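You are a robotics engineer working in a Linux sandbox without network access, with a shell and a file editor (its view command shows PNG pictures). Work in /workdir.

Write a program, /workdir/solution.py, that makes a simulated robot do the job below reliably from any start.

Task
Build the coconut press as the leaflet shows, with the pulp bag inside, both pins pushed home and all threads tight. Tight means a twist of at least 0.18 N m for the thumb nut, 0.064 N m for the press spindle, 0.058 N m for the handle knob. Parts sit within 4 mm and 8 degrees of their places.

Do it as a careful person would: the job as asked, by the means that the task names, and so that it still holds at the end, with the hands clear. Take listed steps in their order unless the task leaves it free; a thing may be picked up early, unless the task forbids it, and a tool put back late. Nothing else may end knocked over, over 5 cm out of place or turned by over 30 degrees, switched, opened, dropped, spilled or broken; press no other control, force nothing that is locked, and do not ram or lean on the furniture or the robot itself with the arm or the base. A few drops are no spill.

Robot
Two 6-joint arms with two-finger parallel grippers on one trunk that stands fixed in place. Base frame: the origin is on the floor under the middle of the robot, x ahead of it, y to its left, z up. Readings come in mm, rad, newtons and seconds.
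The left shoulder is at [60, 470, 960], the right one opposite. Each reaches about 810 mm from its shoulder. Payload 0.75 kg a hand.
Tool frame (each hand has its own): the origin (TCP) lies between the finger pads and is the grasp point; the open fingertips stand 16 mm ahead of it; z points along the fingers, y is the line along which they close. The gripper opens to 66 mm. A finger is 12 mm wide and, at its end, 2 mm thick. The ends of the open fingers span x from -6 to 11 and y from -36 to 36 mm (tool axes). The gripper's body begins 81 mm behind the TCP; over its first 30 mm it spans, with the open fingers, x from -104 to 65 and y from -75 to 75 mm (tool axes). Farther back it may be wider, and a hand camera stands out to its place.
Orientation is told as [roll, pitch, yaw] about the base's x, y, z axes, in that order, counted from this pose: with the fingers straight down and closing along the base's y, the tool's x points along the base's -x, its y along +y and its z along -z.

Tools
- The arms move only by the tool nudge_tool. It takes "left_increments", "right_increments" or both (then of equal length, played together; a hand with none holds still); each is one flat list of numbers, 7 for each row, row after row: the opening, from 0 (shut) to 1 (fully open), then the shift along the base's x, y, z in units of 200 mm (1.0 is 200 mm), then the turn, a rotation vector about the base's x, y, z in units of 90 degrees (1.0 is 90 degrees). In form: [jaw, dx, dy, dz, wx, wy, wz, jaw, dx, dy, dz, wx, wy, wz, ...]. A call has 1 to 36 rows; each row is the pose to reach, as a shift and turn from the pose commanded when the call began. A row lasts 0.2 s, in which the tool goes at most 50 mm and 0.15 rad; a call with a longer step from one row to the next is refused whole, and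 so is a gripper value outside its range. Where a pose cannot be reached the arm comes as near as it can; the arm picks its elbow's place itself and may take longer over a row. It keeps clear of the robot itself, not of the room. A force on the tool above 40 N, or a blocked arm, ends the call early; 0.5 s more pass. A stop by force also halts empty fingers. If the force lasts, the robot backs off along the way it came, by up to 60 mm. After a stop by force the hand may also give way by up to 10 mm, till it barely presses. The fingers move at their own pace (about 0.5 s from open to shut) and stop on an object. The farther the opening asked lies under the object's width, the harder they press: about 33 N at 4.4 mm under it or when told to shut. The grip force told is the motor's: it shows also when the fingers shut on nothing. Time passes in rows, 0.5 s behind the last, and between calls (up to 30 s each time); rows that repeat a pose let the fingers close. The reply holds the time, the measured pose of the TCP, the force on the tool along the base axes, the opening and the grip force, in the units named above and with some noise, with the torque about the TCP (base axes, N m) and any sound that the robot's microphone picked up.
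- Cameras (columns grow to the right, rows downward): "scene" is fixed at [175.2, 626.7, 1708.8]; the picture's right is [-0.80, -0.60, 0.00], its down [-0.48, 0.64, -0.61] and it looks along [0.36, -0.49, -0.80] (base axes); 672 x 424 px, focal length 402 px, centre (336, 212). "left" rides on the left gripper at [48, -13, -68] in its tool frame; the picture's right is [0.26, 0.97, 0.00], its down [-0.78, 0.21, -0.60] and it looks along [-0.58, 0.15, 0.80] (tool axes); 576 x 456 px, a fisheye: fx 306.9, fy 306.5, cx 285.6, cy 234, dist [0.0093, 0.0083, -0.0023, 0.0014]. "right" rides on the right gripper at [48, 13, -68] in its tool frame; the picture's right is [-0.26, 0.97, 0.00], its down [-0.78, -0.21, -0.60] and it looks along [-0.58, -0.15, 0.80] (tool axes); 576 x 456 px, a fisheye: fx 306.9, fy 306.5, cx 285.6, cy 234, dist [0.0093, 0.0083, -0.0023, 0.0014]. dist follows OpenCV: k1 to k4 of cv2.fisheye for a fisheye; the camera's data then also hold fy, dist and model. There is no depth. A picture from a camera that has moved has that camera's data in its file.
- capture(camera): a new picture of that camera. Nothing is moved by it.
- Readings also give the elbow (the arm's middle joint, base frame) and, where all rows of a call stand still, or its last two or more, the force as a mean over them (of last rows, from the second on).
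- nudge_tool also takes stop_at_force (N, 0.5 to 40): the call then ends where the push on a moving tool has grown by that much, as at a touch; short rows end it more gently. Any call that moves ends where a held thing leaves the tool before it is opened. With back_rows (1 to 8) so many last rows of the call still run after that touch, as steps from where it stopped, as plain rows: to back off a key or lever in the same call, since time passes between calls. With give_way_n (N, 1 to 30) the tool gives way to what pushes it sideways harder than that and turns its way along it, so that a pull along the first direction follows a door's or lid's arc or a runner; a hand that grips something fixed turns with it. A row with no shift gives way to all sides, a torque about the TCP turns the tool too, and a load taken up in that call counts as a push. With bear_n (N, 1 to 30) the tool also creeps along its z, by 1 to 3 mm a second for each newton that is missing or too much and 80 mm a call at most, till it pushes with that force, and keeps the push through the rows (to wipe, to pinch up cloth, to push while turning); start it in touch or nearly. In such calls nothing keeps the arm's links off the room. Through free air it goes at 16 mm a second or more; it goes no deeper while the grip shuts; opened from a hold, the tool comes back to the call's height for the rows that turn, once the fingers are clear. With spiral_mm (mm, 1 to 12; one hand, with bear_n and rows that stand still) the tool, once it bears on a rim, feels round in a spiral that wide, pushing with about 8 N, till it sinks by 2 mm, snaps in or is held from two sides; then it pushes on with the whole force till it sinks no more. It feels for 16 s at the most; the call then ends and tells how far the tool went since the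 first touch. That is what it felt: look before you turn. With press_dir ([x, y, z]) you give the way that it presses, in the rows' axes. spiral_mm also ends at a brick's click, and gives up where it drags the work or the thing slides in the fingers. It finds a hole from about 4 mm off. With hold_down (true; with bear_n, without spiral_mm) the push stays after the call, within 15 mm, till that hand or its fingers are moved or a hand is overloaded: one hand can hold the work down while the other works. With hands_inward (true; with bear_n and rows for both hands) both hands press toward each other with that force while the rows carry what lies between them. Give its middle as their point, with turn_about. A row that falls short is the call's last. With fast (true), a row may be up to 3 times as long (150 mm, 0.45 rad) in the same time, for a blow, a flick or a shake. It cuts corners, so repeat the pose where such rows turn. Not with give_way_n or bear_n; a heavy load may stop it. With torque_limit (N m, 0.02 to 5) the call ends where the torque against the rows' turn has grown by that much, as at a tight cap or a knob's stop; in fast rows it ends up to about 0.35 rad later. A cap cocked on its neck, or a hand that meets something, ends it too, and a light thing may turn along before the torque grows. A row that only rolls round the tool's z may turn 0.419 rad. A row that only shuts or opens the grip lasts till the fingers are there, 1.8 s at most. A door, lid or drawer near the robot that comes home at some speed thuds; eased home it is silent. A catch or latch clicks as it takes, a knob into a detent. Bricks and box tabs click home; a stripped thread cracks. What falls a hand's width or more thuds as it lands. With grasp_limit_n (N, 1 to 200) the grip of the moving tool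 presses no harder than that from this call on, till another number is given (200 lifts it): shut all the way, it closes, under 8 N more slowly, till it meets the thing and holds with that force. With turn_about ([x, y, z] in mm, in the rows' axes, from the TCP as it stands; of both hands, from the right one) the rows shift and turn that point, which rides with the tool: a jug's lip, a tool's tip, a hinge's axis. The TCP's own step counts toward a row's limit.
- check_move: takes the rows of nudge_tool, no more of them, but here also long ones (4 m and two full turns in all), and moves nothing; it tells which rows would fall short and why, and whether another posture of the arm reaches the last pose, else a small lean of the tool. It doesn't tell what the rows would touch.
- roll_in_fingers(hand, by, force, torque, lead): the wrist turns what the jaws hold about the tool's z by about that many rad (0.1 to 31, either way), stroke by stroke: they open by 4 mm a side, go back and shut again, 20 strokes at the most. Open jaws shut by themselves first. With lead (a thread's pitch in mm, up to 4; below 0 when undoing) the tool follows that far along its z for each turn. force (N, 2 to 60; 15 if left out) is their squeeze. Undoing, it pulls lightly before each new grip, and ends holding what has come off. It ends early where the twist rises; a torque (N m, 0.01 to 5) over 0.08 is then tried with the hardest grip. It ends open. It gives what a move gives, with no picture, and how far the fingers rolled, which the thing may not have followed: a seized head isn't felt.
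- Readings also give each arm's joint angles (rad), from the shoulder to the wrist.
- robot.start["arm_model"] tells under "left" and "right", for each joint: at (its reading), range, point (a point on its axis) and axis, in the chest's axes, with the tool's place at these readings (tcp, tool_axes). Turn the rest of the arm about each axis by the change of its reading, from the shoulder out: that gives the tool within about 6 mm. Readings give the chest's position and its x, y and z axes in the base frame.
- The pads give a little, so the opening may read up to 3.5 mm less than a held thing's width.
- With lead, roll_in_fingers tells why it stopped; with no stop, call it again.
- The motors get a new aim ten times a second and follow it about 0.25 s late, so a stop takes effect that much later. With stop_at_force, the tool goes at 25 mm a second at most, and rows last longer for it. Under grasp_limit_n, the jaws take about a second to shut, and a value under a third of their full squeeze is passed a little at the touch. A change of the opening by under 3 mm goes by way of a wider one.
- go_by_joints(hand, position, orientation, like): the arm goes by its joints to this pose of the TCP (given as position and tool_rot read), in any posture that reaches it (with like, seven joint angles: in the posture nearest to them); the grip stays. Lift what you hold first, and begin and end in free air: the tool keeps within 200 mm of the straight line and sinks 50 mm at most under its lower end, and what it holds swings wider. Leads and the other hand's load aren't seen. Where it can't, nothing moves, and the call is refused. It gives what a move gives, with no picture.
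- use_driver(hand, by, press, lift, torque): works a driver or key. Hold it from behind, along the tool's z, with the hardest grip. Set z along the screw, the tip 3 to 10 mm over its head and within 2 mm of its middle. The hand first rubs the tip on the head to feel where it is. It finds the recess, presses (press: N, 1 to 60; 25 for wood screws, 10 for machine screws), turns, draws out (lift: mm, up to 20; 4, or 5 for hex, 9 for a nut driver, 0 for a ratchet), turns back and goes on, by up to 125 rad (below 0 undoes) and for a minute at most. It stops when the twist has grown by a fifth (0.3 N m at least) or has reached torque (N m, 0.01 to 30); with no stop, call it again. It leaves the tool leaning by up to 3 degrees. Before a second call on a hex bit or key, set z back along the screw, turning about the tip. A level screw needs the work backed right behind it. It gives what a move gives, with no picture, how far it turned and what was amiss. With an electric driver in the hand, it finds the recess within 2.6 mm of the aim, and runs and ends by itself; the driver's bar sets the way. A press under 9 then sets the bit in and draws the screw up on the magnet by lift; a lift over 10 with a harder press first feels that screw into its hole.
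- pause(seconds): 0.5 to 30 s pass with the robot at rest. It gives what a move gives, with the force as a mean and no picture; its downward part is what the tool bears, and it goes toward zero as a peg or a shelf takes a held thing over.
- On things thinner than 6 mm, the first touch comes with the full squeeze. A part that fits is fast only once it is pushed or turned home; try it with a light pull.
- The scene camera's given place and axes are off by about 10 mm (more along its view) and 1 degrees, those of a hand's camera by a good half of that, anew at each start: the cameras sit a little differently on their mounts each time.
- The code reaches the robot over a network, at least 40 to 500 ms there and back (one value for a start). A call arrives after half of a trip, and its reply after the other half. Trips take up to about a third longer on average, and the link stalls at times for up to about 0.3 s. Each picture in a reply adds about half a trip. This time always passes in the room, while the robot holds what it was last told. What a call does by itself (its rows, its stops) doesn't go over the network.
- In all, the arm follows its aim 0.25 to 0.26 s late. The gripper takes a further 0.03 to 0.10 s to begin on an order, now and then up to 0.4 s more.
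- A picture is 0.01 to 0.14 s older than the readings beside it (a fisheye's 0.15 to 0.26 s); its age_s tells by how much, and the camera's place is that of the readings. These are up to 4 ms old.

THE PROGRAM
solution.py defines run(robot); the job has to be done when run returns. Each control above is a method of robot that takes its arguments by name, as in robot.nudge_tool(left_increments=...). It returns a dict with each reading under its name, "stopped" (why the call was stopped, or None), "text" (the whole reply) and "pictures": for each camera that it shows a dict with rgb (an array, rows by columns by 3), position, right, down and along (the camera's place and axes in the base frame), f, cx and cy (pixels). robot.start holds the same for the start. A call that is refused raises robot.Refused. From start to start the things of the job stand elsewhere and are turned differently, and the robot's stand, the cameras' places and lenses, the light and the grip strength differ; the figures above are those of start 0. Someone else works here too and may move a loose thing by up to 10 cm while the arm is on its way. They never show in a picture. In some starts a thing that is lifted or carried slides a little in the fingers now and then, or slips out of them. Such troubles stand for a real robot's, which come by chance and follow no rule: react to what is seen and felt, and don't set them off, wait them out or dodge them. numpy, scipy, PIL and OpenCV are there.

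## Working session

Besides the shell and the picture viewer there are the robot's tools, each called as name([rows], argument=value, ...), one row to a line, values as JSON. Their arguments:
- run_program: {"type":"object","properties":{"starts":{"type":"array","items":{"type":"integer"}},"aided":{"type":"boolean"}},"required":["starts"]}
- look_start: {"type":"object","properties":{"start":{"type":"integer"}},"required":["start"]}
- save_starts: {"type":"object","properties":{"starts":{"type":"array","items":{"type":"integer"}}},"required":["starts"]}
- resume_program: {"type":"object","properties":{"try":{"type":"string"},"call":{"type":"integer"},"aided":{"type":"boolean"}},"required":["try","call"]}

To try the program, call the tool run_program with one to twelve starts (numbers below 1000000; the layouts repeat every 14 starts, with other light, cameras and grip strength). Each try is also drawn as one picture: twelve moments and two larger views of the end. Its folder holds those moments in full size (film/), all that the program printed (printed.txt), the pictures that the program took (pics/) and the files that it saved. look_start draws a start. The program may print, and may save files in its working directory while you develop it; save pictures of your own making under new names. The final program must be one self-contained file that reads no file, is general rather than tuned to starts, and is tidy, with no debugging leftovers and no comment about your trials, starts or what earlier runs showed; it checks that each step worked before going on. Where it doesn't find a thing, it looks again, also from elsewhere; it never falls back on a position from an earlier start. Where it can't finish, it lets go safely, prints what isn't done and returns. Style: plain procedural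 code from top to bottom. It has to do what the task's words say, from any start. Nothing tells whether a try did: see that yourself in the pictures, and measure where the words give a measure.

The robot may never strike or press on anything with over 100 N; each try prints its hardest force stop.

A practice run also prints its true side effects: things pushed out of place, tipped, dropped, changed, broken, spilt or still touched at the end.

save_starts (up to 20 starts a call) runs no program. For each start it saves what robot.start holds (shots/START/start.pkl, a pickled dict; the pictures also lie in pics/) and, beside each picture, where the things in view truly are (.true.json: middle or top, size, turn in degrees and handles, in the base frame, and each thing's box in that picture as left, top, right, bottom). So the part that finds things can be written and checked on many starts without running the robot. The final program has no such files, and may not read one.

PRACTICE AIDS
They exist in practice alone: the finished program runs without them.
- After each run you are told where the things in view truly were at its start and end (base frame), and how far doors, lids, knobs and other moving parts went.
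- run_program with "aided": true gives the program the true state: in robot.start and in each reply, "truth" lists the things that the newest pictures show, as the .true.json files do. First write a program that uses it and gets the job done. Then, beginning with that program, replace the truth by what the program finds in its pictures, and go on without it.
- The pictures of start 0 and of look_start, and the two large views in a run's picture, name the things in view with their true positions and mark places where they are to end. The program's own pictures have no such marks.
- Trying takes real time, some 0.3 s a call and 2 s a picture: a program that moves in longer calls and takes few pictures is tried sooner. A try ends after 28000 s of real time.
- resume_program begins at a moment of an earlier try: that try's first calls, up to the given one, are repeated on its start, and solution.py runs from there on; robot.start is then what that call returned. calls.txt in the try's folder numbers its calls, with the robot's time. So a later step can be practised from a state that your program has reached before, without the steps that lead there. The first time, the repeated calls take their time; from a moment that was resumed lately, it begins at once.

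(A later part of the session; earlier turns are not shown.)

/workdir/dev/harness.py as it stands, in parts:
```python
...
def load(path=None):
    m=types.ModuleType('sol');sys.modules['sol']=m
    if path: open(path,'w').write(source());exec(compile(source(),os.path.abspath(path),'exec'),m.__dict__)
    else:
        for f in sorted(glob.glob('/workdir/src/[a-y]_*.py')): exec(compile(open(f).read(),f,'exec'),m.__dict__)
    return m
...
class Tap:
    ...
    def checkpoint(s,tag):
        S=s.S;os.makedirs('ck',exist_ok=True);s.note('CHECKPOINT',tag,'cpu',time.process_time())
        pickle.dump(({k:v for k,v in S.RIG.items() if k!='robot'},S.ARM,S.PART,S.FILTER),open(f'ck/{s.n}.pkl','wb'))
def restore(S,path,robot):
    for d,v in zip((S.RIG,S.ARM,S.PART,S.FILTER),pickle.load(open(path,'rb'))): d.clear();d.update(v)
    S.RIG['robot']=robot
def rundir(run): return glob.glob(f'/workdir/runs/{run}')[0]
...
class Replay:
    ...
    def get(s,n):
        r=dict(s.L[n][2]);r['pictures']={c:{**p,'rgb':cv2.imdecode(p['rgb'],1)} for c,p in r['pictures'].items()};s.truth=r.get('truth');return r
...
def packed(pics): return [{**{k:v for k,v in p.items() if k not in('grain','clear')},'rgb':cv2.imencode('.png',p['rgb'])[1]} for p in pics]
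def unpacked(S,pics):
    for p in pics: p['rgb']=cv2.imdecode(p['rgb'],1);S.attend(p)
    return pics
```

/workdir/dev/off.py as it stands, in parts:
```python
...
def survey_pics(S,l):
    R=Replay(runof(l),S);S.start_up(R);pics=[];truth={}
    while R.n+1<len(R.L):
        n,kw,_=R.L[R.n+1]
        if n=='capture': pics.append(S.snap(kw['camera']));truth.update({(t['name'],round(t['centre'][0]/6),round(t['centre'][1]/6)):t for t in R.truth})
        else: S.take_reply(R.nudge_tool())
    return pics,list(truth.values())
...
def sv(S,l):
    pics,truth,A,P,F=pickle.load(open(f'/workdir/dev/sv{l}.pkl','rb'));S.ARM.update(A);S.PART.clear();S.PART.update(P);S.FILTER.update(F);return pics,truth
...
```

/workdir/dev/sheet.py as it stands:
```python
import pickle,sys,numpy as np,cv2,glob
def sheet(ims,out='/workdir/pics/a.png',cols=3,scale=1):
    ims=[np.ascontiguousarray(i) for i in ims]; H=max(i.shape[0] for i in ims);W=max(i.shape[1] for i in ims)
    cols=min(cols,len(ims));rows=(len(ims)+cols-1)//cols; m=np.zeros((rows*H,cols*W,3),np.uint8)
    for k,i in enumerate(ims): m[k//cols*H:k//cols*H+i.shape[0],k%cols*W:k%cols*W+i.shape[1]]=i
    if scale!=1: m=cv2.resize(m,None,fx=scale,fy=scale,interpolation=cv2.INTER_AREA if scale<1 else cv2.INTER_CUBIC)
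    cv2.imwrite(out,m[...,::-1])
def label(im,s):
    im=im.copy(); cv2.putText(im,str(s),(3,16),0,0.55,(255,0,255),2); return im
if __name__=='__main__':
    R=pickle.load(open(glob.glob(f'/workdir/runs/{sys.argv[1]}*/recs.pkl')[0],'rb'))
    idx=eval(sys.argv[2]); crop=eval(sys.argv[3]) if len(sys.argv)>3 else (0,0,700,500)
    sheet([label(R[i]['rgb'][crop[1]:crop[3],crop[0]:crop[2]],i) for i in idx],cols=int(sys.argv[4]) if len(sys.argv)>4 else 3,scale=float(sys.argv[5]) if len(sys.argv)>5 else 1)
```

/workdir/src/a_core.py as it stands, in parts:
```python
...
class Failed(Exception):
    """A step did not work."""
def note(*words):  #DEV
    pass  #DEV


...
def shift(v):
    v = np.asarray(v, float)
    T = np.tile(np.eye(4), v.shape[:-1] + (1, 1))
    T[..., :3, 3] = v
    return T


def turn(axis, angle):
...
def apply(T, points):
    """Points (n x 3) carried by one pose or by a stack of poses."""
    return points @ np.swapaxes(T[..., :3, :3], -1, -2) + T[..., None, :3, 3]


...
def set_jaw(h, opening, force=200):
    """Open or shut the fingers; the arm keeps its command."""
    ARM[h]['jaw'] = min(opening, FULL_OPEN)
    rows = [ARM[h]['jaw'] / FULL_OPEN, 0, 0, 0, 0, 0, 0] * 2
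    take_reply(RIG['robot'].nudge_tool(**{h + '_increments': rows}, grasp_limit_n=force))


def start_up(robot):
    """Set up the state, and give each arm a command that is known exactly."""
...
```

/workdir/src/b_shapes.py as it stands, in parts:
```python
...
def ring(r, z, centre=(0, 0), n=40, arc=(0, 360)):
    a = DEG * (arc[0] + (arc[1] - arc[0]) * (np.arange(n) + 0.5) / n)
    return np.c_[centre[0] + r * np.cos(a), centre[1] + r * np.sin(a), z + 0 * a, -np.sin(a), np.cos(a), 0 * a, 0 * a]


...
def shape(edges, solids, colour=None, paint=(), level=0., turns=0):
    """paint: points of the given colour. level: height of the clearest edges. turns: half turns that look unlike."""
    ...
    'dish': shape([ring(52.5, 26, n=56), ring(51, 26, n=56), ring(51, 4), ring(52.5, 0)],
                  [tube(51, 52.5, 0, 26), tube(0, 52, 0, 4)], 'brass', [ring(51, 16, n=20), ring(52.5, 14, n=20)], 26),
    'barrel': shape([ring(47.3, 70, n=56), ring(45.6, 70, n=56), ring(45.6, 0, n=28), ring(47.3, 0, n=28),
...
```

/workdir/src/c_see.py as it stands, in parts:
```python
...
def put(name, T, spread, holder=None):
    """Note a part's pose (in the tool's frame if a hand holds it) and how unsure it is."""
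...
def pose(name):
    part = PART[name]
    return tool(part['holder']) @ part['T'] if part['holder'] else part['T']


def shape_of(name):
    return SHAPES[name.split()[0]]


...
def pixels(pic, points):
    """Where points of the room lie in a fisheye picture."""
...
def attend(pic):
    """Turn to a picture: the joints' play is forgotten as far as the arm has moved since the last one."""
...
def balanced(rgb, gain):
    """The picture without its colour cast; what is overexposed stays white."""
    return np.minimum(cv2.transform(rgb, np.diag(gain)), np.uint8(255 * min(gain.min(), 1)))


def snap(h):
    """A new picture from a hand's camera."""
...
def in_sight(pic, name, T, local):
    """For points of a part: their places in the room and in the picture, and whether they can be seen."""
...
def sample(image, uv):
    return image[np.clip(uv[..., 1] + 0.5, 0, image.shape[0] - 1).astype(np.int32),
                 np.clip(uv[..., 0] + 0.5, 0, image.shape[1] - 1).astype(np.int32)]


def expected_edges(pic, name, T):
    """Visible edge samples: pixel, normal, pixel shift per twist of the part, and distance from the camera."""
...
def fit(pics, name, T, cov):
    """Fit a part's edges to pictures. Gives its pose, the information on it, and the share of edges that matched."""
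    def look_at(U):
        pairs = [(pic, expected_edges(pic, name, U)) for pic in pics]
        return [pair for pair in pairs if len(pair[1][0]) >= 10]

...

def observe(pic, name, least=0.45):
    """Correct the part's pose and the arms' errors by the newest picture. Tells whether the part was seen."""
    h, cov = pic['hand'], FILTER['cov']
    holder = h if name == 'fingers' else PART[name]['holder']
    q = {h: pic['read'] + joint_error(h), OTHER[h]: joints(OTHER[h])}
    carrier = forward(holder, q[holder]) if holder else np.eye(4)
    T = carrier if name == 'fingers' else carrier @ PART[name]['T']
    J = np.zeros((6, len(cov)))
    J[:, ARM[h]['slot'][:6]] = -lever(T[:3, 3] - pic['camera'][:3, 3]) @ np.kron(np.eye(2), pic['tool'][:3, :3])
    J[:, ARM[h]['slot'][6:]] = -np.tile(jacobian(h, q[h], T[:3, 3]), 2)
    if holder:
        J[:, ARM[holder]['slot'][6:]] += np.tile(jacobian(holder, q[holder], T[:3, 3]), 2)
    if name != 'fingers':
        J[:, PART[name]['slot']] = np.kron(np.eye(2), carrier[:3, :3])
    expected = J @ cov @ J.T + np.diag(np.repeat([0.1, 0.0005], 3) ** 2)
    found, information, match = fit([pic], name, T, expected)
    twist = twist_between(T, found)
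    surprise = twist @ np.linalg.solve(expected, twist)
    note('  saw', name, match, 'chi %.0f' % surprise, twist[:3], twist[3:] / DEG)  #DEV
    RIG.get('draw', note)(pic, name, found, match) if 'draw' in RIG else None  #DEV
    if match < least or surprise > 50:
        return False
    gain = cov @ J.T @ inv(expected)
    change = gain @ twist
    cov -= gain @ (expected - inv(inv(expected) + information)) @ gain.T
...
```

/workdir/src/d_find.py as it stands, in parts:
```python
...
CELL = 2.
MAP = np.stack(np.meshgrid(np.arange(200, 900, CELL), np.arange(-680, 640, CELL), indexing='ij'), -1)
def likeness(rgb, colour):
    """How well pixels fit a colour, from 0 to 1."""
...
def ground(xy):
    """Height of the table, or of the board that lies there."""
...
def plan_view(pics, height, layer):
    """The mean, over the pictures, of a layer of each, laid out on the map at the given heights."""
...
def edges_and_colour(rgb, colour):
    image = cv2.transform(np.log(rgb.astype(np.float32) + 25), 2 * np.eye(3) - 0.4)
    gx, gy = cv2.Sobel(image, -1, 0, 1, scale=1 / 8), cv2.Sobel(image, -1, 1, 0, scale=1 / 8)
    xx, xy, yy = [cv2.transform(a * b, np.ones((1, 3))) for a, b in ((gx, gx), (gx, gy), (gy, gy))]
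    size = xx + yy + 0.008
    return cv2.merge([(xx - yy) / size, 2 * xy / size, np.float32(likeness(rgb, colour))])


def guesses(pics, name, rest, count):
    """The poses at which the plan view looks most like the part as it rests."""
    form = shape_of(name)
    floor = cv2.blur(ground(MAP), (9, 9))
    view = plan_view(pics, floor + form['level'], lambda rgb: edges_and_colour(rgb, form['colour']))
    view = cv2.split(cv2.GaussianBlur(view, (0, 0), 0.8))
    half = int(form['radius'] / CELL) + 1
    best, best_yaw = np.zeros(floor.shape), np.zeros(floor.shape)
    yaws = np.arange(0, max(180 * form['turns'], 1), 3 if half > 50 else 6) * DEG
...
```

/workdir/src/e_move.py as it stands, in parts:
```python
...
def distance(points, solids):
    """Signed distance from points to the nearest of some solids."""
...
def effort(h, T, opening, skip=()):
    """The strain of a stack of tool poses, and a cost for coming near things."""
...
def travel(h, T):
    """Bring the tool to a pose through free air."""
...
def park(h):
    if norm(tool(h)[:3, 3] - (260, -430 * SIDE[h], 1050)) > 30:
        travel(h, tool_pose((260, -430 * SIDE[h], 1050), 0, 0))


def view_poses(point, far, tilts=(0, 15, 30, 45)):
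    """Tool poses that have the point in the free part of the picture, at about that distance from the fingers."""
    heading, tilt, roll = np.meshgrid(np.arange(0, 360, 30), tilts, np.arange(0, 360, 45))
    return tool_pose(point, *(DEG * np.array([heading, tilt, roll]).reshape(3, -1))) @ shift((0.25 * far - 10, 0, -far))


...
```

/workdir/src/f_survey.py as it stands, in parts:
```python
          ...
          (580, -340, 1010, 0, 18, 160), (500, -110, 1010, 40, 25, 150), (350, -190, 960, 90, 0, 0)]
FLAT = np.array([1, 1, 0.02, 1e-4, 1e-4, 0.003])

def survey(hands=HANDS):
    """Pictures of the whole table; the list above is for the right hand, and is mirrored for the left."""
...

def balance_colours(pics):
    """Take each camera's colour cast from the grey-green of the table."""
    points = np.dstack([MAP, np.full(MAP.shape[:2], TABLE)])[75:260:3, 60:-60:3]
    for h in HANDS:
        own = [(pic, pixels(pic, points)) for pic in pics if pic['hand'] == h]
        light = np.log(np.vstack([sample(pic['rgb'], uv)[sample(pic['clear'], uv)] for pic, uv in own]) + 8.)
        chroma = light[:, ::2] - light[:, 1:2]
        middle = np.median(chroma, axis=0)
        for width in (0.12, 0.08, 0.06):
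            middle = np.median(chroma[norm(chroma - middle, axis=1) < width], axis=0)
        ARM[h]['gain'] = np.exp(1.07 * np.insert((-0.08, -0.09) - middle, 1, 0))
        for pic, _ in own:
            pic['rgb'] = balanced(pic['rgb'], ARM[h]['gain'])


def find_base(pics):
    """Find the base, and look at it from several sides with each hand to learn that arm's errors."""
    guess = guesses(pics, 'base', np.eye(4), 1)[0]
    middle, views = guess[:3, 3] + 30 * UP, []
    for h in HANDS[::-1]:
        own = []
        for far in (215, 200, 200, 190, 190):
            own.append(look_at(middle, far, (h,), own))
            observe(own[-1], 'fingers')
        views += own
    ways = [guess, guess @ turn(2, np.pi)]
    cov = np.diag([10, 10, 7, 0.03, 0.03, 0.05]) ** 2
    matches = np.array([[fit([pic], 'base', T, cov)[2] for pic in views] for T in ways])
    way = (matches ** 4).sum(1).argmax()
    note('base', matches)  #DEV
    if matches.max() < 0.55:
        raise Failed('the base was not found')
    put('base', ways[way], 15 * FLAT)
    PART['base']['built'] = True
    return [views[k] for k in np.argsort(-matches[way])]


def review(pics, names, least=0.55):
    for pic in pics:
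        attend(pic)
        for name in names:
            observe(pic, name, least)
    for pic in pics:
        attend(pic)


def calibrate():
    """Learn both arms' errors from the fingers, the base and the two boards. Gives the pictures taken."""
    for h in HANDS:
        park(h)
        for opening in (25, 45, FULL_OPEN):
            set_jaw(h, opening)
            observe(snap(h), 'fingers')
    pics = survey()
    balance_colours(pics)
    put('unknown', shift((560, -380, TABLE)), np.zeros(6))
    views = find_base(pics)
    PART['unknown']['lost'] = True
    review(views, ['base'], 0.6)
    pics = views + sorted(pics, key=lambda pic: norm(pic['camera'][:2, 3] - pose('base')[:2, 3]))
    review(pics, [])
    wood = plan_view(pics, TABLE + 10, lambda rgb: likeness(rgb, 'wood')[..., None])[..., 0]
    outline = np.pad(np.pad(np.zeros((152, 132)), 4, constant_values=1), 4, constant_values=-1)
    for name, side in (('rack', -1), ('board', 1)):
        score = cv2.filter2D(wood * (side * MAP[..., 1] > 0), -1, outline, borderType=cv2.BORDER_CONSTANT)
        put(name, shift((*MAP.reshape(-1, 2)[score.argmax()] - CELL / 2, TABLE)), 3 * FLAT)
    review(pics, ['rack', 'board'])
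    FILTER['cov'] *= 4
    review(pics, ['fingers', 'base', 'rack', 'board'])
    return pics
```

View /workdir/pics/a.png

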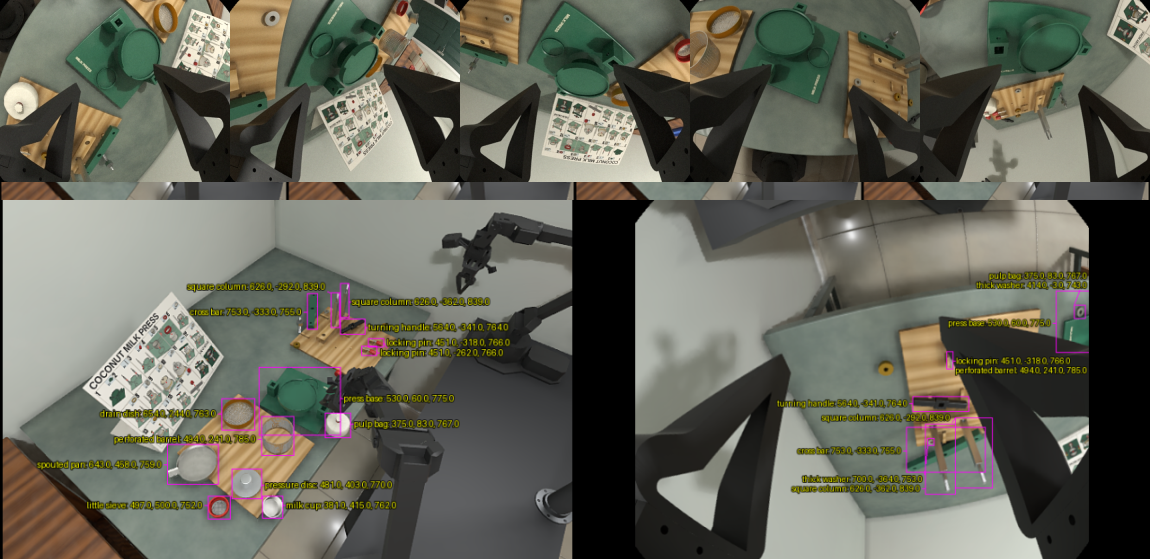

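```bash
cd /workdir
python - <<'EOF'
s=open('/workdir/src/d_find.py').read()
a=s.index('def guesses(')
s=s[:a]+'''def surround(name, T, margin):
    """Points that lie round the part's outline as seen from above."""
    edges = shape_of(name)['edges']
    ways = ring(1, 0, n=36)[:, :3]
    points = apply(T, edges[:, :3])
    corners = points[(points @ ways.T).argmax(0)] + margin * ways
    length = np.r_[0, np.cumsum(norm((np.roll(corners, -1, 0) - corners)[:, :2], axis=1))]
    return np.transpose([np.interp(np.arange(32) * length[-1] / 32, length, np.r_[c, c[0]]) for c in corners.T])


def guesses(pics, name, rest, count, allowed=True):
    """The poses at which the plan view looks most like the part as it rests."""
    form = shape_of(name)
    floor = cv2.blur(ground(MAP), (9, 9))
    level = form['level'] if np.allclose(rest, np.eye(4)) else 1.3 * rest[2, 3]
    view = plan_view(pics, floor + level, lambda rgb: edges_and_colour(rgb, form['colour']))
    view = cv2.split(cv2.GaussianBlur(view, (0, 0), 0.8))
    half = int(form['radius'] / CELL) + 4
    best, best_yaw = np.zeros(floor.shape), np.zeros(floor.shape)
    for yaw in np.arange(0, max(180 * form['turns'], 1) if rest[2, 2] > 0.99 else 360, 3 if half > 50 else 8) * DEG:
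        T = turn(2, yaw) @ rest
        along = form['edges'][:, 3:6] @ T[:3, :3].T
        points = apply(T, form['edges'][:, :3]) + form['edges'][:, 6:] * np.cross(along, UP)
        use = (np.abs(points[:, 2] - level) < 7) & (np.abs(along[:, 2]) < 0.9)
        along, paint, outside = along[use], apply(T, form['paint']), surround(name, T, 7)
        scores = []
        for layer, where, values in zip(view + view[2:], (points[use], points[use], paint, outside),
                                        (along[:, 1] ** 2 - along[:, 0] ** 2, -2 * along[:, 0] * along[:, 1], 1, 1)):
            kernel = np.zeros((2 * half + 1,) * 2, np.float32)
            np.add.at(kernel, tuple(np.round(where[:, :2] / CELL + half).astype(int).T), values / len(where))
            scores.append(cv2.filter2D(layer, -1, kernel, borderType=cv2.BORDER_CONSTANT))
        score = allowed * (scores[0] + scores[1] + 0.08) * (np.maximum(scores[2] - 0.8 * scores[3], 0) + 0.08)
        best_yaw[score > best] = yaw
        best = np.maximum(best, score)
    out = []
    for _ in range(count):
        i, j = np.unravel_index(best.argmax(), best.shape)
        out.append(shift((*MAP[i, j], floor[i, j])) @ turn(2, best_yaw[i, j]) @ rest)
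        cv2.circle(best, (int(j), int(i)), max(half // 4, 5), 0, -1)
    return out


def colour_fit(pics, name, T):
    """How well the pictures show the part's colour on it, and not round it."""
    form, means = shape_of(name), []
    for local in (form['paint'], apply(inv(T), surround(name, T, 4))):
        values = [likeness(sample(pic['rgb'], uv[seen]), form['colour'])
                  for pic in pics for _, uv, seen in [in_sight(pic, name, T, local)]]
        means.append(np.concatenate(values).sum() / (sum(map(len, values)) + 1))
    return means[0] - 0.5 * means[1]


def judge(pics, name, T):
    """Fit a guess to the best of the pictures. Gives a score from 0 to 1 and the pose."""
    def worth(pic):
        uv, _, _, far = expected_edges(pic, name, T)
        return np.sum(1 / far)

    pics = sorted(pics, key=worth)[-4:]
    lean = min(5 / shape_of(name)['radius'] + 0.02, 0.2)
    axes = np.kron(np.eye(2), T[:3, :3])
    cov = axes @ np.diag([2.5, 2.5, 3, 0.14 if name in ('bar', 'handle') else lean, lean, 0.05]) ** 2 @ axes.T
    results = []
    for scale in (1, 0.6):
        T, _, match = fit(pics, name, T, cov * scale)
        points = apply(T, shape_of(name)['edges'][:, :3])
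        sunk = np.max(ground(points[:, :2]) - points[:, 2])
        results.append((match * (0.4 + 0.6 * colour_fit(pics, name, T)) - 0.02 * max(sunk - 11, -sunk - 25, 0), T))
    return max(results, key=lambda result: result[0])


def is_taken(name, points):
    """Which points lie in or right over another part that lies about."""
    taken = np.zeros(points.shape[:-1], bool)
    for other, part in PART.items():
        if other not in (name, 'rack', 'board') and not part['lost'] and not part['holder']:
            solids = shape_of(other)['solids'].copy()
            solids[solids[:, 0] == 1, 3] = 0
            taken |= distance(apply(inv(part['T']), points), solids + (0, 0, 0, 0, 0, -10, 10)) < 1
    return taken


def search(pics, name, rests, count=5, near=None):
    """The best score and pose of a part, among the ways it may rest."""
    floor = np.dstack([MAP, ground(MAP) + 6])
    allowed = ~is_taken(name, floor) & (MAP[..., 0] > pose('rack')[0, 3] - 210)
    if 'leaflet' in PART:
        local = apply(inv(pose('leaflet')), floor)
        allowed &= (local[..., 0] < -8) | (np.abs(local[..., 1]) > 215 + local[..., 0])
    if near is not None:
        allowed &= norm(MAP - near[:2], axis=-1) < 130
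    results = [judge(pics, name, T) for rest in rests for T in guesses(pics, name, rest, count, allowed)]
    middle = shape_of(name)['paint'].mean(0)
    results = [(score * ~is_taken(name, at(T, middle)[None])[0], T) for score, T in results]
    note('search', name, [(round(float(s), 2), *np.int32(T[:3, 3]).tolist()) for s, T in results])  #DEV
    return max(results, key=lambda result: result[0])

'''
open('/workdir/src/d_find.py','w').write(s)
s=open('/workdir/src/c_see.py').read()
s=s.replace("def observe(pic, name, least=0.45):","def observe(pic, name, least=0.45, hint=None):")
s=s.replace("    found, information, match = fit([pic], name, T, expected)\n","    found, information, match = fit([pic], name, T if hint is None else pic['camera'] @ hint, expected)\n")
open('/workdir/src/c_see.py','w').write(s)
s=open('/workdir/src/f_survey.py').read()
a=s.index("def find_base");b=s.index("def review")
s=s[:a]+'''def circle_base(pics):
    """Pictures of the base from several sides, with each hand."""
    middle, views = guesses(pics, 'base', np.eye(4), 1)[0][:3, 3] + 30 * UP, []
    put('unknown', shift((560, -380, TABLE)), np.zeros(6))
    for h in HANDS[::-1]:
        own = []
        for far in (215, 200, 200, 190, 190):
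            own.append(look_at(middle, far, (h,), own))
            observe(own[-1], 'fingers')
        views += own
    PART['unknown']['lost'] = True
    return views


def find_base(views):
    """Find the base in each picture by itself; how the findings differ tells the arms' errors."""
    cov, findings = np.diag([6, 6, 7, 0.03, 0.03, 0.04]) ** 2, []
    for pic in views:
        attend(pic)
        fits = [fit([pic], 'base', T @ turn(2, yaw), cov) for T in guesses([pic], 'base', np.eye(4), 2) for yaw in (0, np.pi)]
        T, _, match = fit([pic], 'base', max(fits, key=lambda result: result[2])[0], cov / 4)
        findings.append((match, pic, inv(pic['camera']) @ T))
    findings.sort(key=lambda finding: -finding[0])
    note('base', np.array([f[0] for f in findings]) * 10)  #DEV
    match, pic, seen = findings[0]
    if match < 0.55:
        raise Failed('the base was not found')
    put('base', levelled(pic['camera'] @ seen, TABLE), 15 * FLAT * (1, 1, 0.1, 0.1, 0.1, 1))
    for match, pic, seen in findings:
        attend(pic)
        observe(pic, 'base', 0.58, seen if match > 0.62 else None)


def levelled(T, height):
    return shift((*T[:2, 3], height)) @ turn(2, np.arctan2(T[1, 0], T[0, 0]))


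'''+s[b:]
a=s.index("def calibrate")
s=s[:a]+'''def find_boards(pics):
    review(pics, [])
    wood = plan_view(pics, TABLE + 10, lambda rgb: likeness(rgb, 'wood')[..., None])[..., 0]
    outline = np.pad(np.pad(np.zeros((152, 132)), 4, constant_values=1), 4, constant_values=-1)
    for name, side in (('rack', -1), ('board', 1)):
        score = cv2.filter2D(wood * (side * MAP[..., 1] > 0), -1, outline, borderType=cv2.BORDER_CONSTANT)
        put(name, shift((*MAP.reshape(-1, 2)[score.argmax()] - CELL / 2, TABLE)), 5 * FLAT)
    review(pics, ['rack', 'board'], 0.62)
    FILTER['cov'] *= 4
    review(pics, ['fingers', 'base', 'rack', 'board'])


def calibrate():
    """Learn both arms' errors from the fingers, the base and the two boards. Gives the pictures taken."""
    for h in HANDS:
        park(h)
        for opening in (25, 45, FULL_OPEN):
            set_jaw(h, opening)
            observe(snap(h), 'fingers')
    pics = survey()
    balance_colours(pics)
    views = circle_base(pics)
    find_base(views)
    pics = views + sorted(pics, key=lambda pic: norm(pic['camera'][:2, 3] - pose('base')[:2, 3]))
    find_boards(pics)
    return pics


def rests_of(name):
    kind = name.split()[0]
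    return {'leaflet': [turn(1, 30 * DEG)], 'pin': [shift((50, 0, 15)) @ turn(1, -90 * DEG)]}.get(kind, [np.eye(4)])


def take_stock(pics, names):
    """Find the named parts in pictures of the table."""
    for name in names:
        if name in PART:
            PART[name]['lost'] = True
    for name in names:
        score, T = search(pics, name, rests_of(name))
        put(name, T, LOOSE)
        PART[name].update(lost=score < 0.4, score=score)

'''
s=s.replace("FLAT = np","""BY_SIZE = ['leaflet', 'pan', 'dish', 'barrel', 'bar', 'disc', 'bag', 'sieve', 'cup', 'handle', 'column 1', 'column 2',
           'pin 1', 'pin 2', 'nut 1', 'nut 2', 'knob', 'spindle', 'washer 1', 'washer 2']
LOOSE = np.array([2, 2, 2, 0.06, 0.06, 0.06])
FLAT = np""")
open('/workdir/src/f_survey.py','w').write(s)
EOF
cd dev; cat > t1.py <<'EOF'
from off import *
S=load();ims=[]
for l in eval(sys.argv[1]):
    pics,truth=survey_pics(S,l);t0=time.time();log=[]
    S.note=lambda *a:log.append(a)
    for p in pics[::-3]: S.attend(p);S.observe(p,'fingers')
    pics=[p for p in pics if p['width']>60];S.review(pics,[]);S.balance_colours(pics)
    S.find_base([pics[i] for i in(1,2,3,10,13,14,15,22)]);S.find_boards(sorted(pics,key=lambda p:S.norm(p['camera'][:2,3]-S.pose('base')[:2,3])))
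    T=S.pose('base');tb=[t for t in truth if t['name']=='press base'][0]
    c=np.max([t['centre'] for t in truth if t['name']=='square column'],0)
    print(l,[a[1] for a in log if a[0]=='base'][0].astype(int),(T[:3,3]-tb['centre'])[:2].round(),(S.pose('rack')[:2,3]-c[:2]-(-70,30)).round(),(S.pose('board')[:2,3]-c[:2]-(-70,610)).round(),round(time.time()-t0))
    for p in pics: p.pop('grain',0)
    pickle.dump((pics,truth,S.ARM,S.PART,S.FILTER),open(f'/workdir/dev/sv{l}.pkl','wb'))
EOF
cat > par.sh <<'EOF'
#!/bin/bash
python $1 "range(7)" $2 > /tmp/o1 2>&1 & python $1 "range(7,14)" $2 > /tmp/o2 2>&1; wait; cat /tmp/o1 /tmp/o2 | sed 's/np.float64//g'
EOF
chmod +x par.sh; ./par.sh t1.py
```

```text
0 [8 8 7 7 7 7 7 7] [4. 4.] [7. 3.] [3. 4.] 34
1 [8 8 7 7 7 6 6 3] [ 5. -3.] [ 4. -3.] [ 7. -2.] 33
2 [7 7 7 7 7 7 7 5] [-0. -1.] [ 1. -1.] [ -2. -16.] 31
3 [8 8 7 7 7 7 6 4] [5. 6.] [8. 5.] [0. 8.] 30
4 [8 8 8 8 7 7 7 3] [2. 2.] [4. 1.] [1. 3.] 29
5 [8 8 7 7 7 7 7 3] [-5. -4.] [-7. -5.] [-4. -4.] 29
6 [8 7 7 7 7 6 5 5] [-2.  1.] [-1.  0.] [-2.  1.] 29
7 [7 7 7 7 7 6 6 3] [ 4. -2.] [ 3. -3.] [9. 7.] 33
8 [8 7 7 7 7 7 5 3] [ 2. -1.] [ 2. -1.] [ 2. -0.] 33
9 [8 8 7 7 7 7 4 4] [-5.  9.] [1. 8.] [-9.  9.] 31
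10 [8 7 7 7 7 7 7 7] [1. 5.] [4. 5.] [-1.  6.] 30
11 [8 7 7 7 7 7 4 4] [10.  0.] [9. 0.] [11.  1.] 29
12 [7 7 7 7 7 7 7 7] [ 0. -0.] [ 1. -1.] [-0.  1.] 29
13 [8 7 7 7 7 7 5 3] [ 2. -0.] [ 4. -1.] [ 1. -0.] 28
```

```bash
cd /workdir/dev; cat > t4.py <<'EOF'
from off import *
S=load();ims=[]
for l in eval(sys.argv[1]):
    pics,truth=sv(S,l);t0=time.time();log=[];S.note=lambda *a:log.append(a)
    S.take_stock(pics,S.BY_SIZE);out=[]
    for n in S.BY_SIZE:
        f=S.shape_of(n);c=S.at(S.pose(n),(0,0,(f['solids'][:,5].min()+f['solids'][:,6].max())/2))
        d=[S.norm((c-t['centre'])) for t in truth if n.split()[0] in t['name'].split()]
        out.append('%s%d%s'%(n[:3],100*S.PART[n]['score'],'(!%d)'%min(d) if d and min(d)>19 else ''))
    print(l,*out,round(time.time()-t0))
    for p in pics: p.pop('grain',0)
    pickle.dump((S.PART,S.FILTER,log),open(f'st{l}.pkl','wb'))
EOF
cat > t5.py <<'EOF'
from off import *
S=load();ims=[]
for l in eval(sys.argv[1]):
    pics,truth=sv(S,l);P,F,log=pickle.load(open(f'st{l}.pkl','rb'));S.PART.update(P);k=1.7
    v=S.plan_view(pics,S.ground(S.MAP)+8,lambda rgb:rgb);im=cv2.resize(np.uint8(np.clip(v*1.1,0,255)),None,fx=k,fy=k,interpolation=cv2.INTER_CUBIC)
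    pt=lambda p:((p[...,1::-1]-S.MAP[0,0,::-1])/2+.5)*k-.5
    for n in P:
        for u in pt(S.apply(S.pose(n),S.shape_of(n)['edges'][::2,:3])): cv2.circle(im,tuple(np.int32(u*8)),5,(255,0,255),-1,cv2.LINE_AA,3)
    im=im[::-1,::-1].copy()
    for n in P: cv2.putText(im,n[:3],tuple(np.int32(np.array(im.shape[1::-1])-pt(S.pose(n)[:3,3])+(8,-8))),0,.4,(0,0,255),1)
    ims.append(im[80:-30])
sheet(ims,cols=1)
EOF
./par.sh t4.py; python t5.py "(7,2)"
```

```text
0 lea24 pan30 dis27(!172) bar57 bar17(!790) dis40 bag33 sie71 cup30 han23(!308) col25(!545) col25(!545) pin20(!728) pin20(!728) nut36(!885) nut36(!885) kno26 spi23 was20(!611) was20(!611) 29
1 lea65 pan66(!21) dis42 bar64 bar51 dis73 bag61 sie76 cup53 han51 col67 col51 pin70 pin64 nut85(!515) nut68 kno63 spi49 was77 was40 28
2 lea60 pan49 dis55 bar62 bar81 dis32 bag62 sie60 cup41 han75 col22(!357) col22(!357) pin64 pin58 nut68 nut56 kno67 spi23 was28(!206) was28(!206) 31
3 lea24 pan36 dis54 bar65 bar27(!502) dis47 bag17(!603) sie72 cup28 han21(!108) col19(!596) col19(!596) pin20(!490) pin20(!490) nut81 nut31 kno26 spi21 was23(!748) was23(!748) 31
4 lea62 pan67 dis36 bar46 bar74 dis77 bag67 sie60 cup49 han65 col64 col43 pin71 pin69 nut73 nut66 kno66 spi52 was86 was72 29
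5 lea52 pan71(!19) dis39 bar58 bar66 dis81 bag63 sie79 cup47 han48 col68 col49 pin68 pin61 nut66 nut58 kno68 spi45 was73 was53 27
6 lea78 pan72 dis40 bar65 bar40 dis68 bag70 sie70 cup51 han62 col50 col46 pin74 pin71 nut67 nut66 kno47 spi44 was69 was65 28
7 lea26 pan28 dis53 bar39 bar89 dis40 bag55 sie76 cup25 han56 col60 col48 pin70 pin64 nut76 nut72 kno68 spi42 was59 was42 31
8 lea91 pan66 dis39 bar60 bar95 dis79 bag69 sie84 cup51 han64 col56 col55 pin70 pin67 nut83(!211) nut80 kno61 spi31 was86 was86 28
9 lea51 pan35(!28) dis58 bar42 bar81 dis70 bag67 sie84 cup26 han82 col55 col51 pin76 pin67 nut79 nut78(!419) kno56 spi47 was78 was59 32
10 lea61 pan33(!21) dis48 bar51 bar85 dis22(!536) bag71 sie76 cup39 han53 col50 col55 pin72 pin71 nut74 nut69 kno66 spi48 was85 was84 32
11 lea46 pan34(!25) dis49 bar57 bar74 dis40 bag73 sie53 cup37 han66 col59 col45 pin76 pin62 nut75(!106) nut67 kno68 spi49 was77 was76 28
12 lea86 pan52 dis38 bar59 bar87 dis71 bag74 sie73 cup54 han64 col63 col53 pin71 pin70 nut76 nut76 kno62 spi56 was78 was76 27
13 lea54 pan67 dis39 bar68 bar77 dis70 bag69 sie77 cup50 han58 col67 col27(!195) pin73 pin72 nut80 nut64 kno71 spi56 was80 was29(!565) 26
```

View /workdir/pics/a.png

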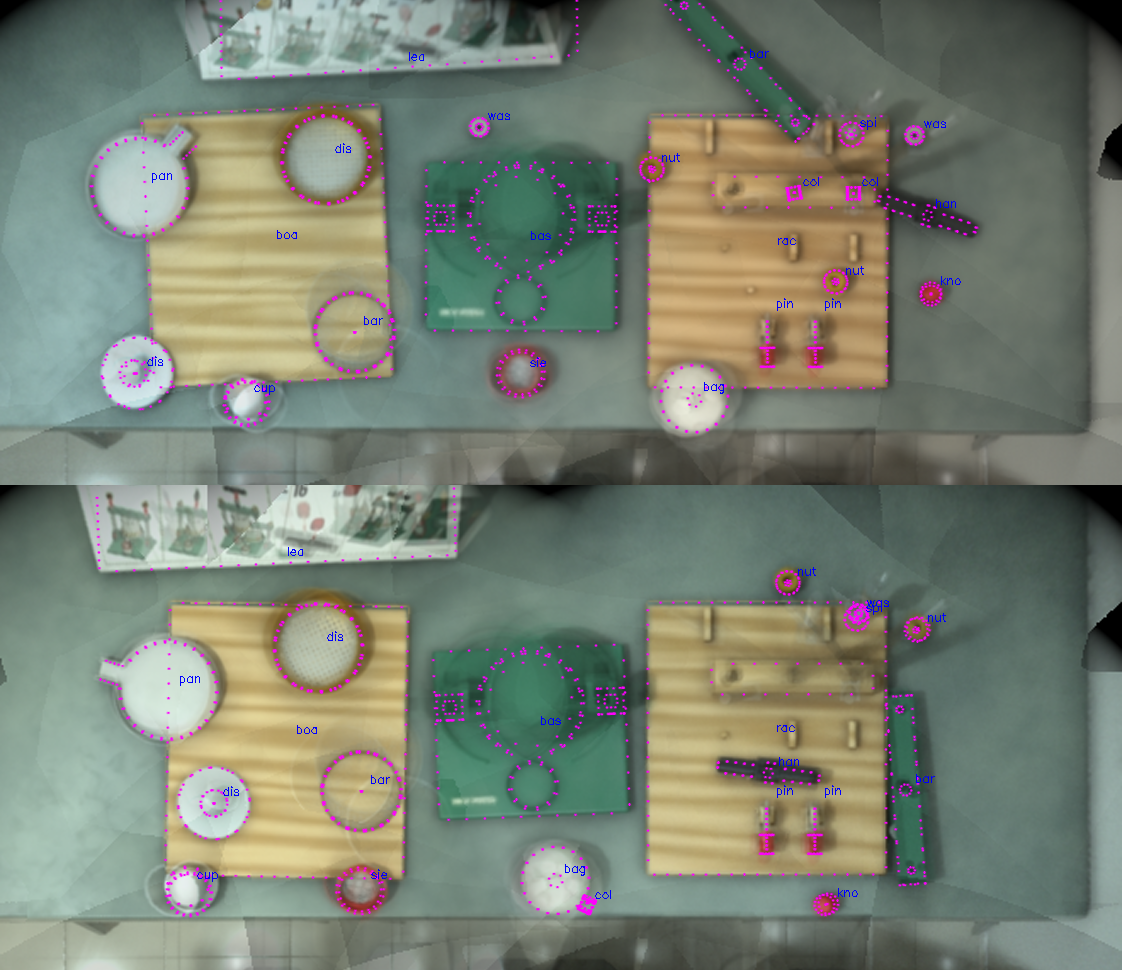

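```bash
cd /workdir; cat > dev/ed.py <<'EOF'
import glob,re
def _f(k): return glob.glob(f'/workdir/src/{k}_*.py')[0]
def rep(k,a,b,n=1):
    s=open(_f(k)).read();assert s.count(a)>=1 and (n==0 or s.count(a)==n),(k,a,s.count(a));open(_f(k),'w').write(s.replace(a,b))
def fn(k,name,new):
    """replace a whole top-level function"""
    s=open(_f(k)).read();a=s.index('\ndef '+name+'(')+1;m=re.search(r'\n\n\n(?=\S)',s[a:]);b=a+m.end() if m else len(s)
    open(_f(k),'w').write(s[:a]+(new.strip('\n')+('\n\n\n' if m else '\n\n') if new else '')+s[b:])
EOF
cd dev; python - <<'EOF'
from ed import *
fn('f','balance_colours','''
def balance_colours(pics):
    """Take each camera's colour cast from the wood of the boards."""
    grid = np.stack(np.meshgrid(np.arange(-150, 151, 10), np.arange(-130, 131, 10), 10), -1).reshape(-1, 3)
    points = np.vstack([apply(pose(name), grid) for name in ('rack', 'board')])
    for h in HANDS:
        own = [(pic, pixels(pic, points)) for pic in pics if pic['hand'] == h]
        light = np.log(np.vstack([sample(pic['rgb'], uv)[sample(pic['clear'], uv)] for pic, uv in own]) + 8.)
        cast = np.median(light - light[:, 1:2], axis=0) - (0.21, 0, -0.33)
        ARM[h]['gain'] = np.exp(-1.07 * cast)
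        for pic, _ in own:
            pic['rgb'] = balanced(pic['rgb'], ARM[h]['gain'])
''')
rep('f',"    balance_colours(pics)\n    views","    views")
rep('f',"    find_boards(pics)\n    return","    find_boards(pics)\n    balance_colours(pics)\n    return")
rep('f',"FLAT = np.array([1, 1, 0.02, 1e-4, 1e-4, 0.003])","FLAT = np.array([1, 1, 0.01, 2e-5, 2e-5, 0.006])")
rep('f',"15 * FLAT * (1, 1, 0.1, 0.1, 0.1, 1)","12 * FLAT")
rep('b',"[ring(51, 16, n=20), ring(52.5, 14, n=20)]","[ring(51, 22, n=20), ring(52.5, 22, n=20)]")
rep('d',"    results = [judge(pics, name, T) for rest in rests for T in guesses(pics, name, rest, count, allowed)]\n","""    poses = [T for rest in rests for T in guesses(pics, name, rest, count, allowed)]
    if name.startswith('column'):
        poses += [pose('rack') @ shift((RACK[0], RACK[1] + y, 10)) @ turn(2, yaw) for y in (0, -70) for yaw in (0, np.pi / 2)]
    results = [judge(pics, name, T) for T in poses]
""")
rep('d',"    best, best_yaw = np.zeros(floor.shape), np.zeros(floor.shape)\n","""    x, y, wide, high = cv2.boundingRect(np.uint8(allowed & (cv2.blur(view[2], (3, 3)) > 0.25)))
    near = np.s_[max(y - half, 0):y + high + half, max(x - half, 0):x + wide + half]
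    view, floor, allowed = [layer[near] for layer in view], floor[near], np.broadcast_to(allowed, floor.shape)[near]
    best, best_yaw = np.zeros(floor.shape), np.zeros(floor.shape)
""")
rep('d',"(*MAP[i, j], floor[i, j])","(*MAP[near][i, j], floor[i, j])")
EOF
sed -i 's/S.review(pics,\[\]);S.balance_colours(pics)/S.review(pics,[])/; s/^    T=S.pose(.base.);tb/    S.balance_colours(pics);T=S.pose("base");tb/' t1.py; (./par.sh t1.py >/dev/null; ./par.sh t4.py > /tmp/t4.txt) & 
cat > /workdir/solution.py <<'EOF'
import sys; sys.path.insert(0,'/workdir/dev')
from harness import *
def run(robot):
    S=load('sol.py');tap=Tap(robot,S);S.start_up(tap)
    pics=S.calibrate();S.take_stock(pics,S.BY_SIZE);tap.checkpoint('cal');out=[]
    for n in('spindle','knob','column 1','pin 1','bag','nut 1','sieve','cup'):
        S.PART[n]['lost']=False
        f=S.shape_of(n);c=S.at(S.pose(n),(0,0,min(f['solids'][:,6].max()/2,45) if n!='column 1' else 160));h='right' if c[1]<0 else 'left';S.park(S.OTHER[h])
        for far,tilts in((50,(0,)),(40,(30,)),(35,(45,)),(40,(55,))):
            P=S.view_poses(c,far,tilts);e=S.effort(h,P,66)+S.effort(h,S.shift((0,0,-6))@P,66)+6*P[:,2,0]
            if np.isfinite(e.min()):
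                try: S.travel(h,P[e.argmin()])
                except S.Failed as x: print(n,x);continue
                p=S.snap(h);p['name']=n;out.append(p)
                for m in('rack','board','base',n): S.observe(p,m)
                p['T']=S.pose(n);p['cam0']=p['camera']
    pickle.dump(packed(out),open('close.pkl','wb'));tap.checkpoint('end')
EOF
wait; cat /tmp/t4.txt
```

```text
0 lea70 pan66 dis42 bar52 bar82 dis80 bag72 sie81 cup45 han83 col73 col64 pin74 pin65 nut76 nut74(!388) kno50 spi48 was89 was68 27
1 lea70 pan66(!21) dis41 bar62 bar53 dis70 bag59 sie80 cup48 han49 col73 col67 pin70 pin65 nut86(!514) nut68 kno65 spi50 was79 was39 28
2 lea67 pan61 dis36 bar64 bar84 dis77 bag71 sie62 cup46 han74 col74 col67 pin69 pin64 nut69 nut66 kno68 spi52 was32(!175) was32(!175) 28
3 lea91 pan64 dis40 bar65 bar75 dis74 bag64 sie79 cup54 han71 col70 col66 pin77 pin72 nut86 nut83 kno60 spi49 was75 was70 29
4 lea62 pan63 dis36 bar45 bar76 dis70 bag69 sie62 cup46 han64 col76 col63 pin73 pin71 nut70 nut69 kno68 spi51 was86 was62 28
5 lea52 pan69(!19) dis37 bar50 bar64 dis81 bag62 sie80 cup45 han46 col63 col59 pin69 pin63 nut64 nut59 kno58 spi42 was71 was51 28
6 lea79 pan72 dis38 bar61 bar40 dis71 bag72 sie72 cup44 han63 col67 col49 pin76 pin74 nut69 nut67 kno52 spi40 was60 was56 29
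7 lea86 pan52 dis33 bar46 bar89 dis64 bag55 sie79 cup34 han55 col61 col59 pin72 pin69 nut76 nut75 kno68 spi43 was62 was55 26
8 lea91 pan62 dis34 bar58 bar95 dis75 bag70 sie85 cup51 han63 col74 col70 pin74 pin73 nut84 nut82(!211) kno64 spi31 was87 was85 27
9 lea91 pan66(!28) dis38 bar57 bar80 dis68 bag67 sie86 cup47 han81 col69 col66 pin78 pin68 nut81 nut74(!420) kno56 spi39 was88 was75 27
10 lea64 pan48(!19) dis35 bar54 bar86 dis74 bag75 sie81 cup54 han52 col68 col67 pin75 pin72 nut78 nut71 kno69 spi41 was84 was80 29
11 lea76 pan64(!25) dis35 bar49 bar69 dis64 bag73 sie62 cup46 han65 col62 col59 pin69 pin64 nut72(!106) nut71 kno64 spi43 was75 was64 28
12 lea83 pan60 dis39 bar61 bar88 dis65 bag74 sie77 cup54 han65 col80 col66 pin72 pin70 nut77 nut76 kno61 spi51 was69 was66 28
13 lea66 pan65 dis37 bar57 bar78 dis66 bag71 sie80 cup49 han49 col79 col68 pin73 pin73 nut80 nut63 kno73 spi57 was73 was25(!257) 28
```

run_program(starts=[5])

```text
start 5: the program ran to its end; ended at 390 s after 166 calls; force stops 0; side effects: none; picture: runs/012_start5/film.png
truly, at the start (base frame, mm): press base middle [461.0, 28.0, 775.0], turned -91.0 degrees; square column middle [526.0, -292.0, 839.0], turned -90.0 degrees; locking pin middle [351.0, -262.0, 766.0], turned -90.0 degrees; thick washer middle [488.0, -262.0, 753.0], turned -33.0 degrees; square column middle [526.0, -362.0, 839.0], turned -90.0 degrees; locking pin middle [351.0, -318.0, 766.0], turned -90.0 degrees; thick washer middle [490.0, -317.0, 753.0], turned 41.0 degrees; milk cup middle [288.0, 76.0, 756.0], turned -21.0 degrees; little sieve middle [395.0, 482.0, 752.0], turned 21.0 degrees; spouted pan middle [526.0, 415.0, 759.0], turned -170.0 degrees; drain dish middle [554.0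, 244.0, 763.0], turned -90.0 degrees; perforated barrel middle [428.0, 238.0, 785.0], turned -90.0 degrees; pulp bag middle [372.0, -162.0, 777.0], turned -35.0 degrees; pressure disc middle [349.0, 347.0, 770.0], turned -81.0 degrees; cross bar middle [570.0, -315.0, 766.0], turned 90.0 degrees; turning handle middle [682.0, -279.0, 746.0], turned -51.0 degrees
truly, at the end (base frame, mm): press base middle [461.0, 28.0, 775.0], turned -91.0 degrees; square column middle [526.0, -292.0, 839.0], turned -90.0 degrees; locking pin middle [351.0, -262.0, 766.0], turned -90.0 degrees; thick washer middle [488.0, -262.0, 753.0], turned -33.0 degrees; square column middle [526.0, -362.0, 839.0], turned -90.0 degrees; locking pin middle [351.0, -318.0, 766.0], turned -90.0 degrees; thick washer middle [490.0, -317.0, 753.0], turned 40.0 degrees; milk cup middle [288.0, 76.0, 756.0], turned -21.0 degrees; little sieve middle [395.0, 482.0, 752.0], turned 21.0 degrees; spouted pan middle [526.0, 415.0, 759.0], turned -170.0 degrees; drain dish middle [554.0, 244.0, 763.0], turned -90.0 degrees; perforated barrel middle [428.0, 238.0, 785.0], turned -90.0 degrees; pulp bag middle [372.0, -162.0, 777.0], turned -35.0 degrees; pressure disc middle [349.0, 347.0, 770.0], turned -81.0 degrees; cross bar middle [570.0, -315.0, 766.0], turned 90.0 degrees; turning handle middle [682.0, -279.0, 746.0], turned -51.0 degrees
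```

```bash
cd /workdir/dev; cat >> off.py <<'EOF'
def side(S,p,T,r,z0,z1,k=4,name=None):
    """picture laid on the plane through the part's axis that faces the camera; ticks every 10 mm"""
    e=S.at(S.inv(T),p['camera'][:3,3]);u=np.cross([0,0,1],e);u/=S.norm(u)
    a,z=np.arange(-r,r,1/k),np.arange(z1,z0,-1/k)
    im=cv2.remap(p['rgb'],np.float32(S.pixels(p,S.apply(T,a[None,:,None]*u+z[:,None,None]*S.UP))),None,cv2.INTER_CUBIC)
    for t in range(-(-z0//10)*10,z1,10): y=int((z1-t)*k);im[y:y+1,:10]=255;im[y:y+1,int(r*k)-1:int(r*k)+2]=(255,0,255);cv2.putText(im,str(t),(10,y+4),0,.35,(255,255,0))
    for t in range(-(r//10)*10,r,10): im[:8,int((t+r)*k)]=255
    cv2.putText(im,'el%d'%np.degrees(np.arctan2(e[2]-(z0+z1)/2,S.norm(e[:2]))),(30,20),0,.4,(255,0,255))
    return im
def pack(ims,W=1200,out='/workdir/pics/a.png'):
    rows=[[]]
    for i in ims:
        if sum(j.shape[1] for j in rows[-1])+i.shape[1]>W: rows.append([])
        rows[-1].append(i)
    R=[np.hstack([np.pad(i,((0,max(j.shape[0] for j in r)-i.shape[0]),(0,0),(0,0))) for i in r]) for r in rows if r];w=max(r.shape[1] for r in R)
    cv2.imwrite(out,np.vstack([np.pad(r,((0,0),(0,w-r.shape[1]),(0,0))) for r in R])[...,::-1])
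EOF
cat > t3.py <<'EOF'
from off import *
S=load();ims=[];restore(S,rundir('012_start5')+'/ck/166.pkl',None);pics=unpacked(S,pickle.load(open(rundir('012_start5')+'/close.pkl','rb')))
for p in pics: p['camera']=p['cam0']
g=lambda n:[p for p in pics if p['name']==n]
ims+=[side(S,p,p['T'],28,-10,110,4) for p in g('spindle')[-3:]]+[side(S,p,p['T'],20,110,190,6) for p in g('column 1')[-2:]]
ims+=[side(S,p,p['T'],22,-10,34,6) for p in g('knob')[-2:]+g('nut 1')[-1:]]+[side(S,p,p['T'],16,-6,66,4).transpose(1,0,2) for p in g('pin 1')[:1]]
ims+=[side(S,p,p['T'],48,-15,65,3) for p in g('bag')[-2:]]+[side(S,p,p['T'],36,-12,48,4) for p in g('sieve')[-1:]+g('cup')[-1:]]
pack(ims)
EOF
python t3.py
```

```text
(no output)
```

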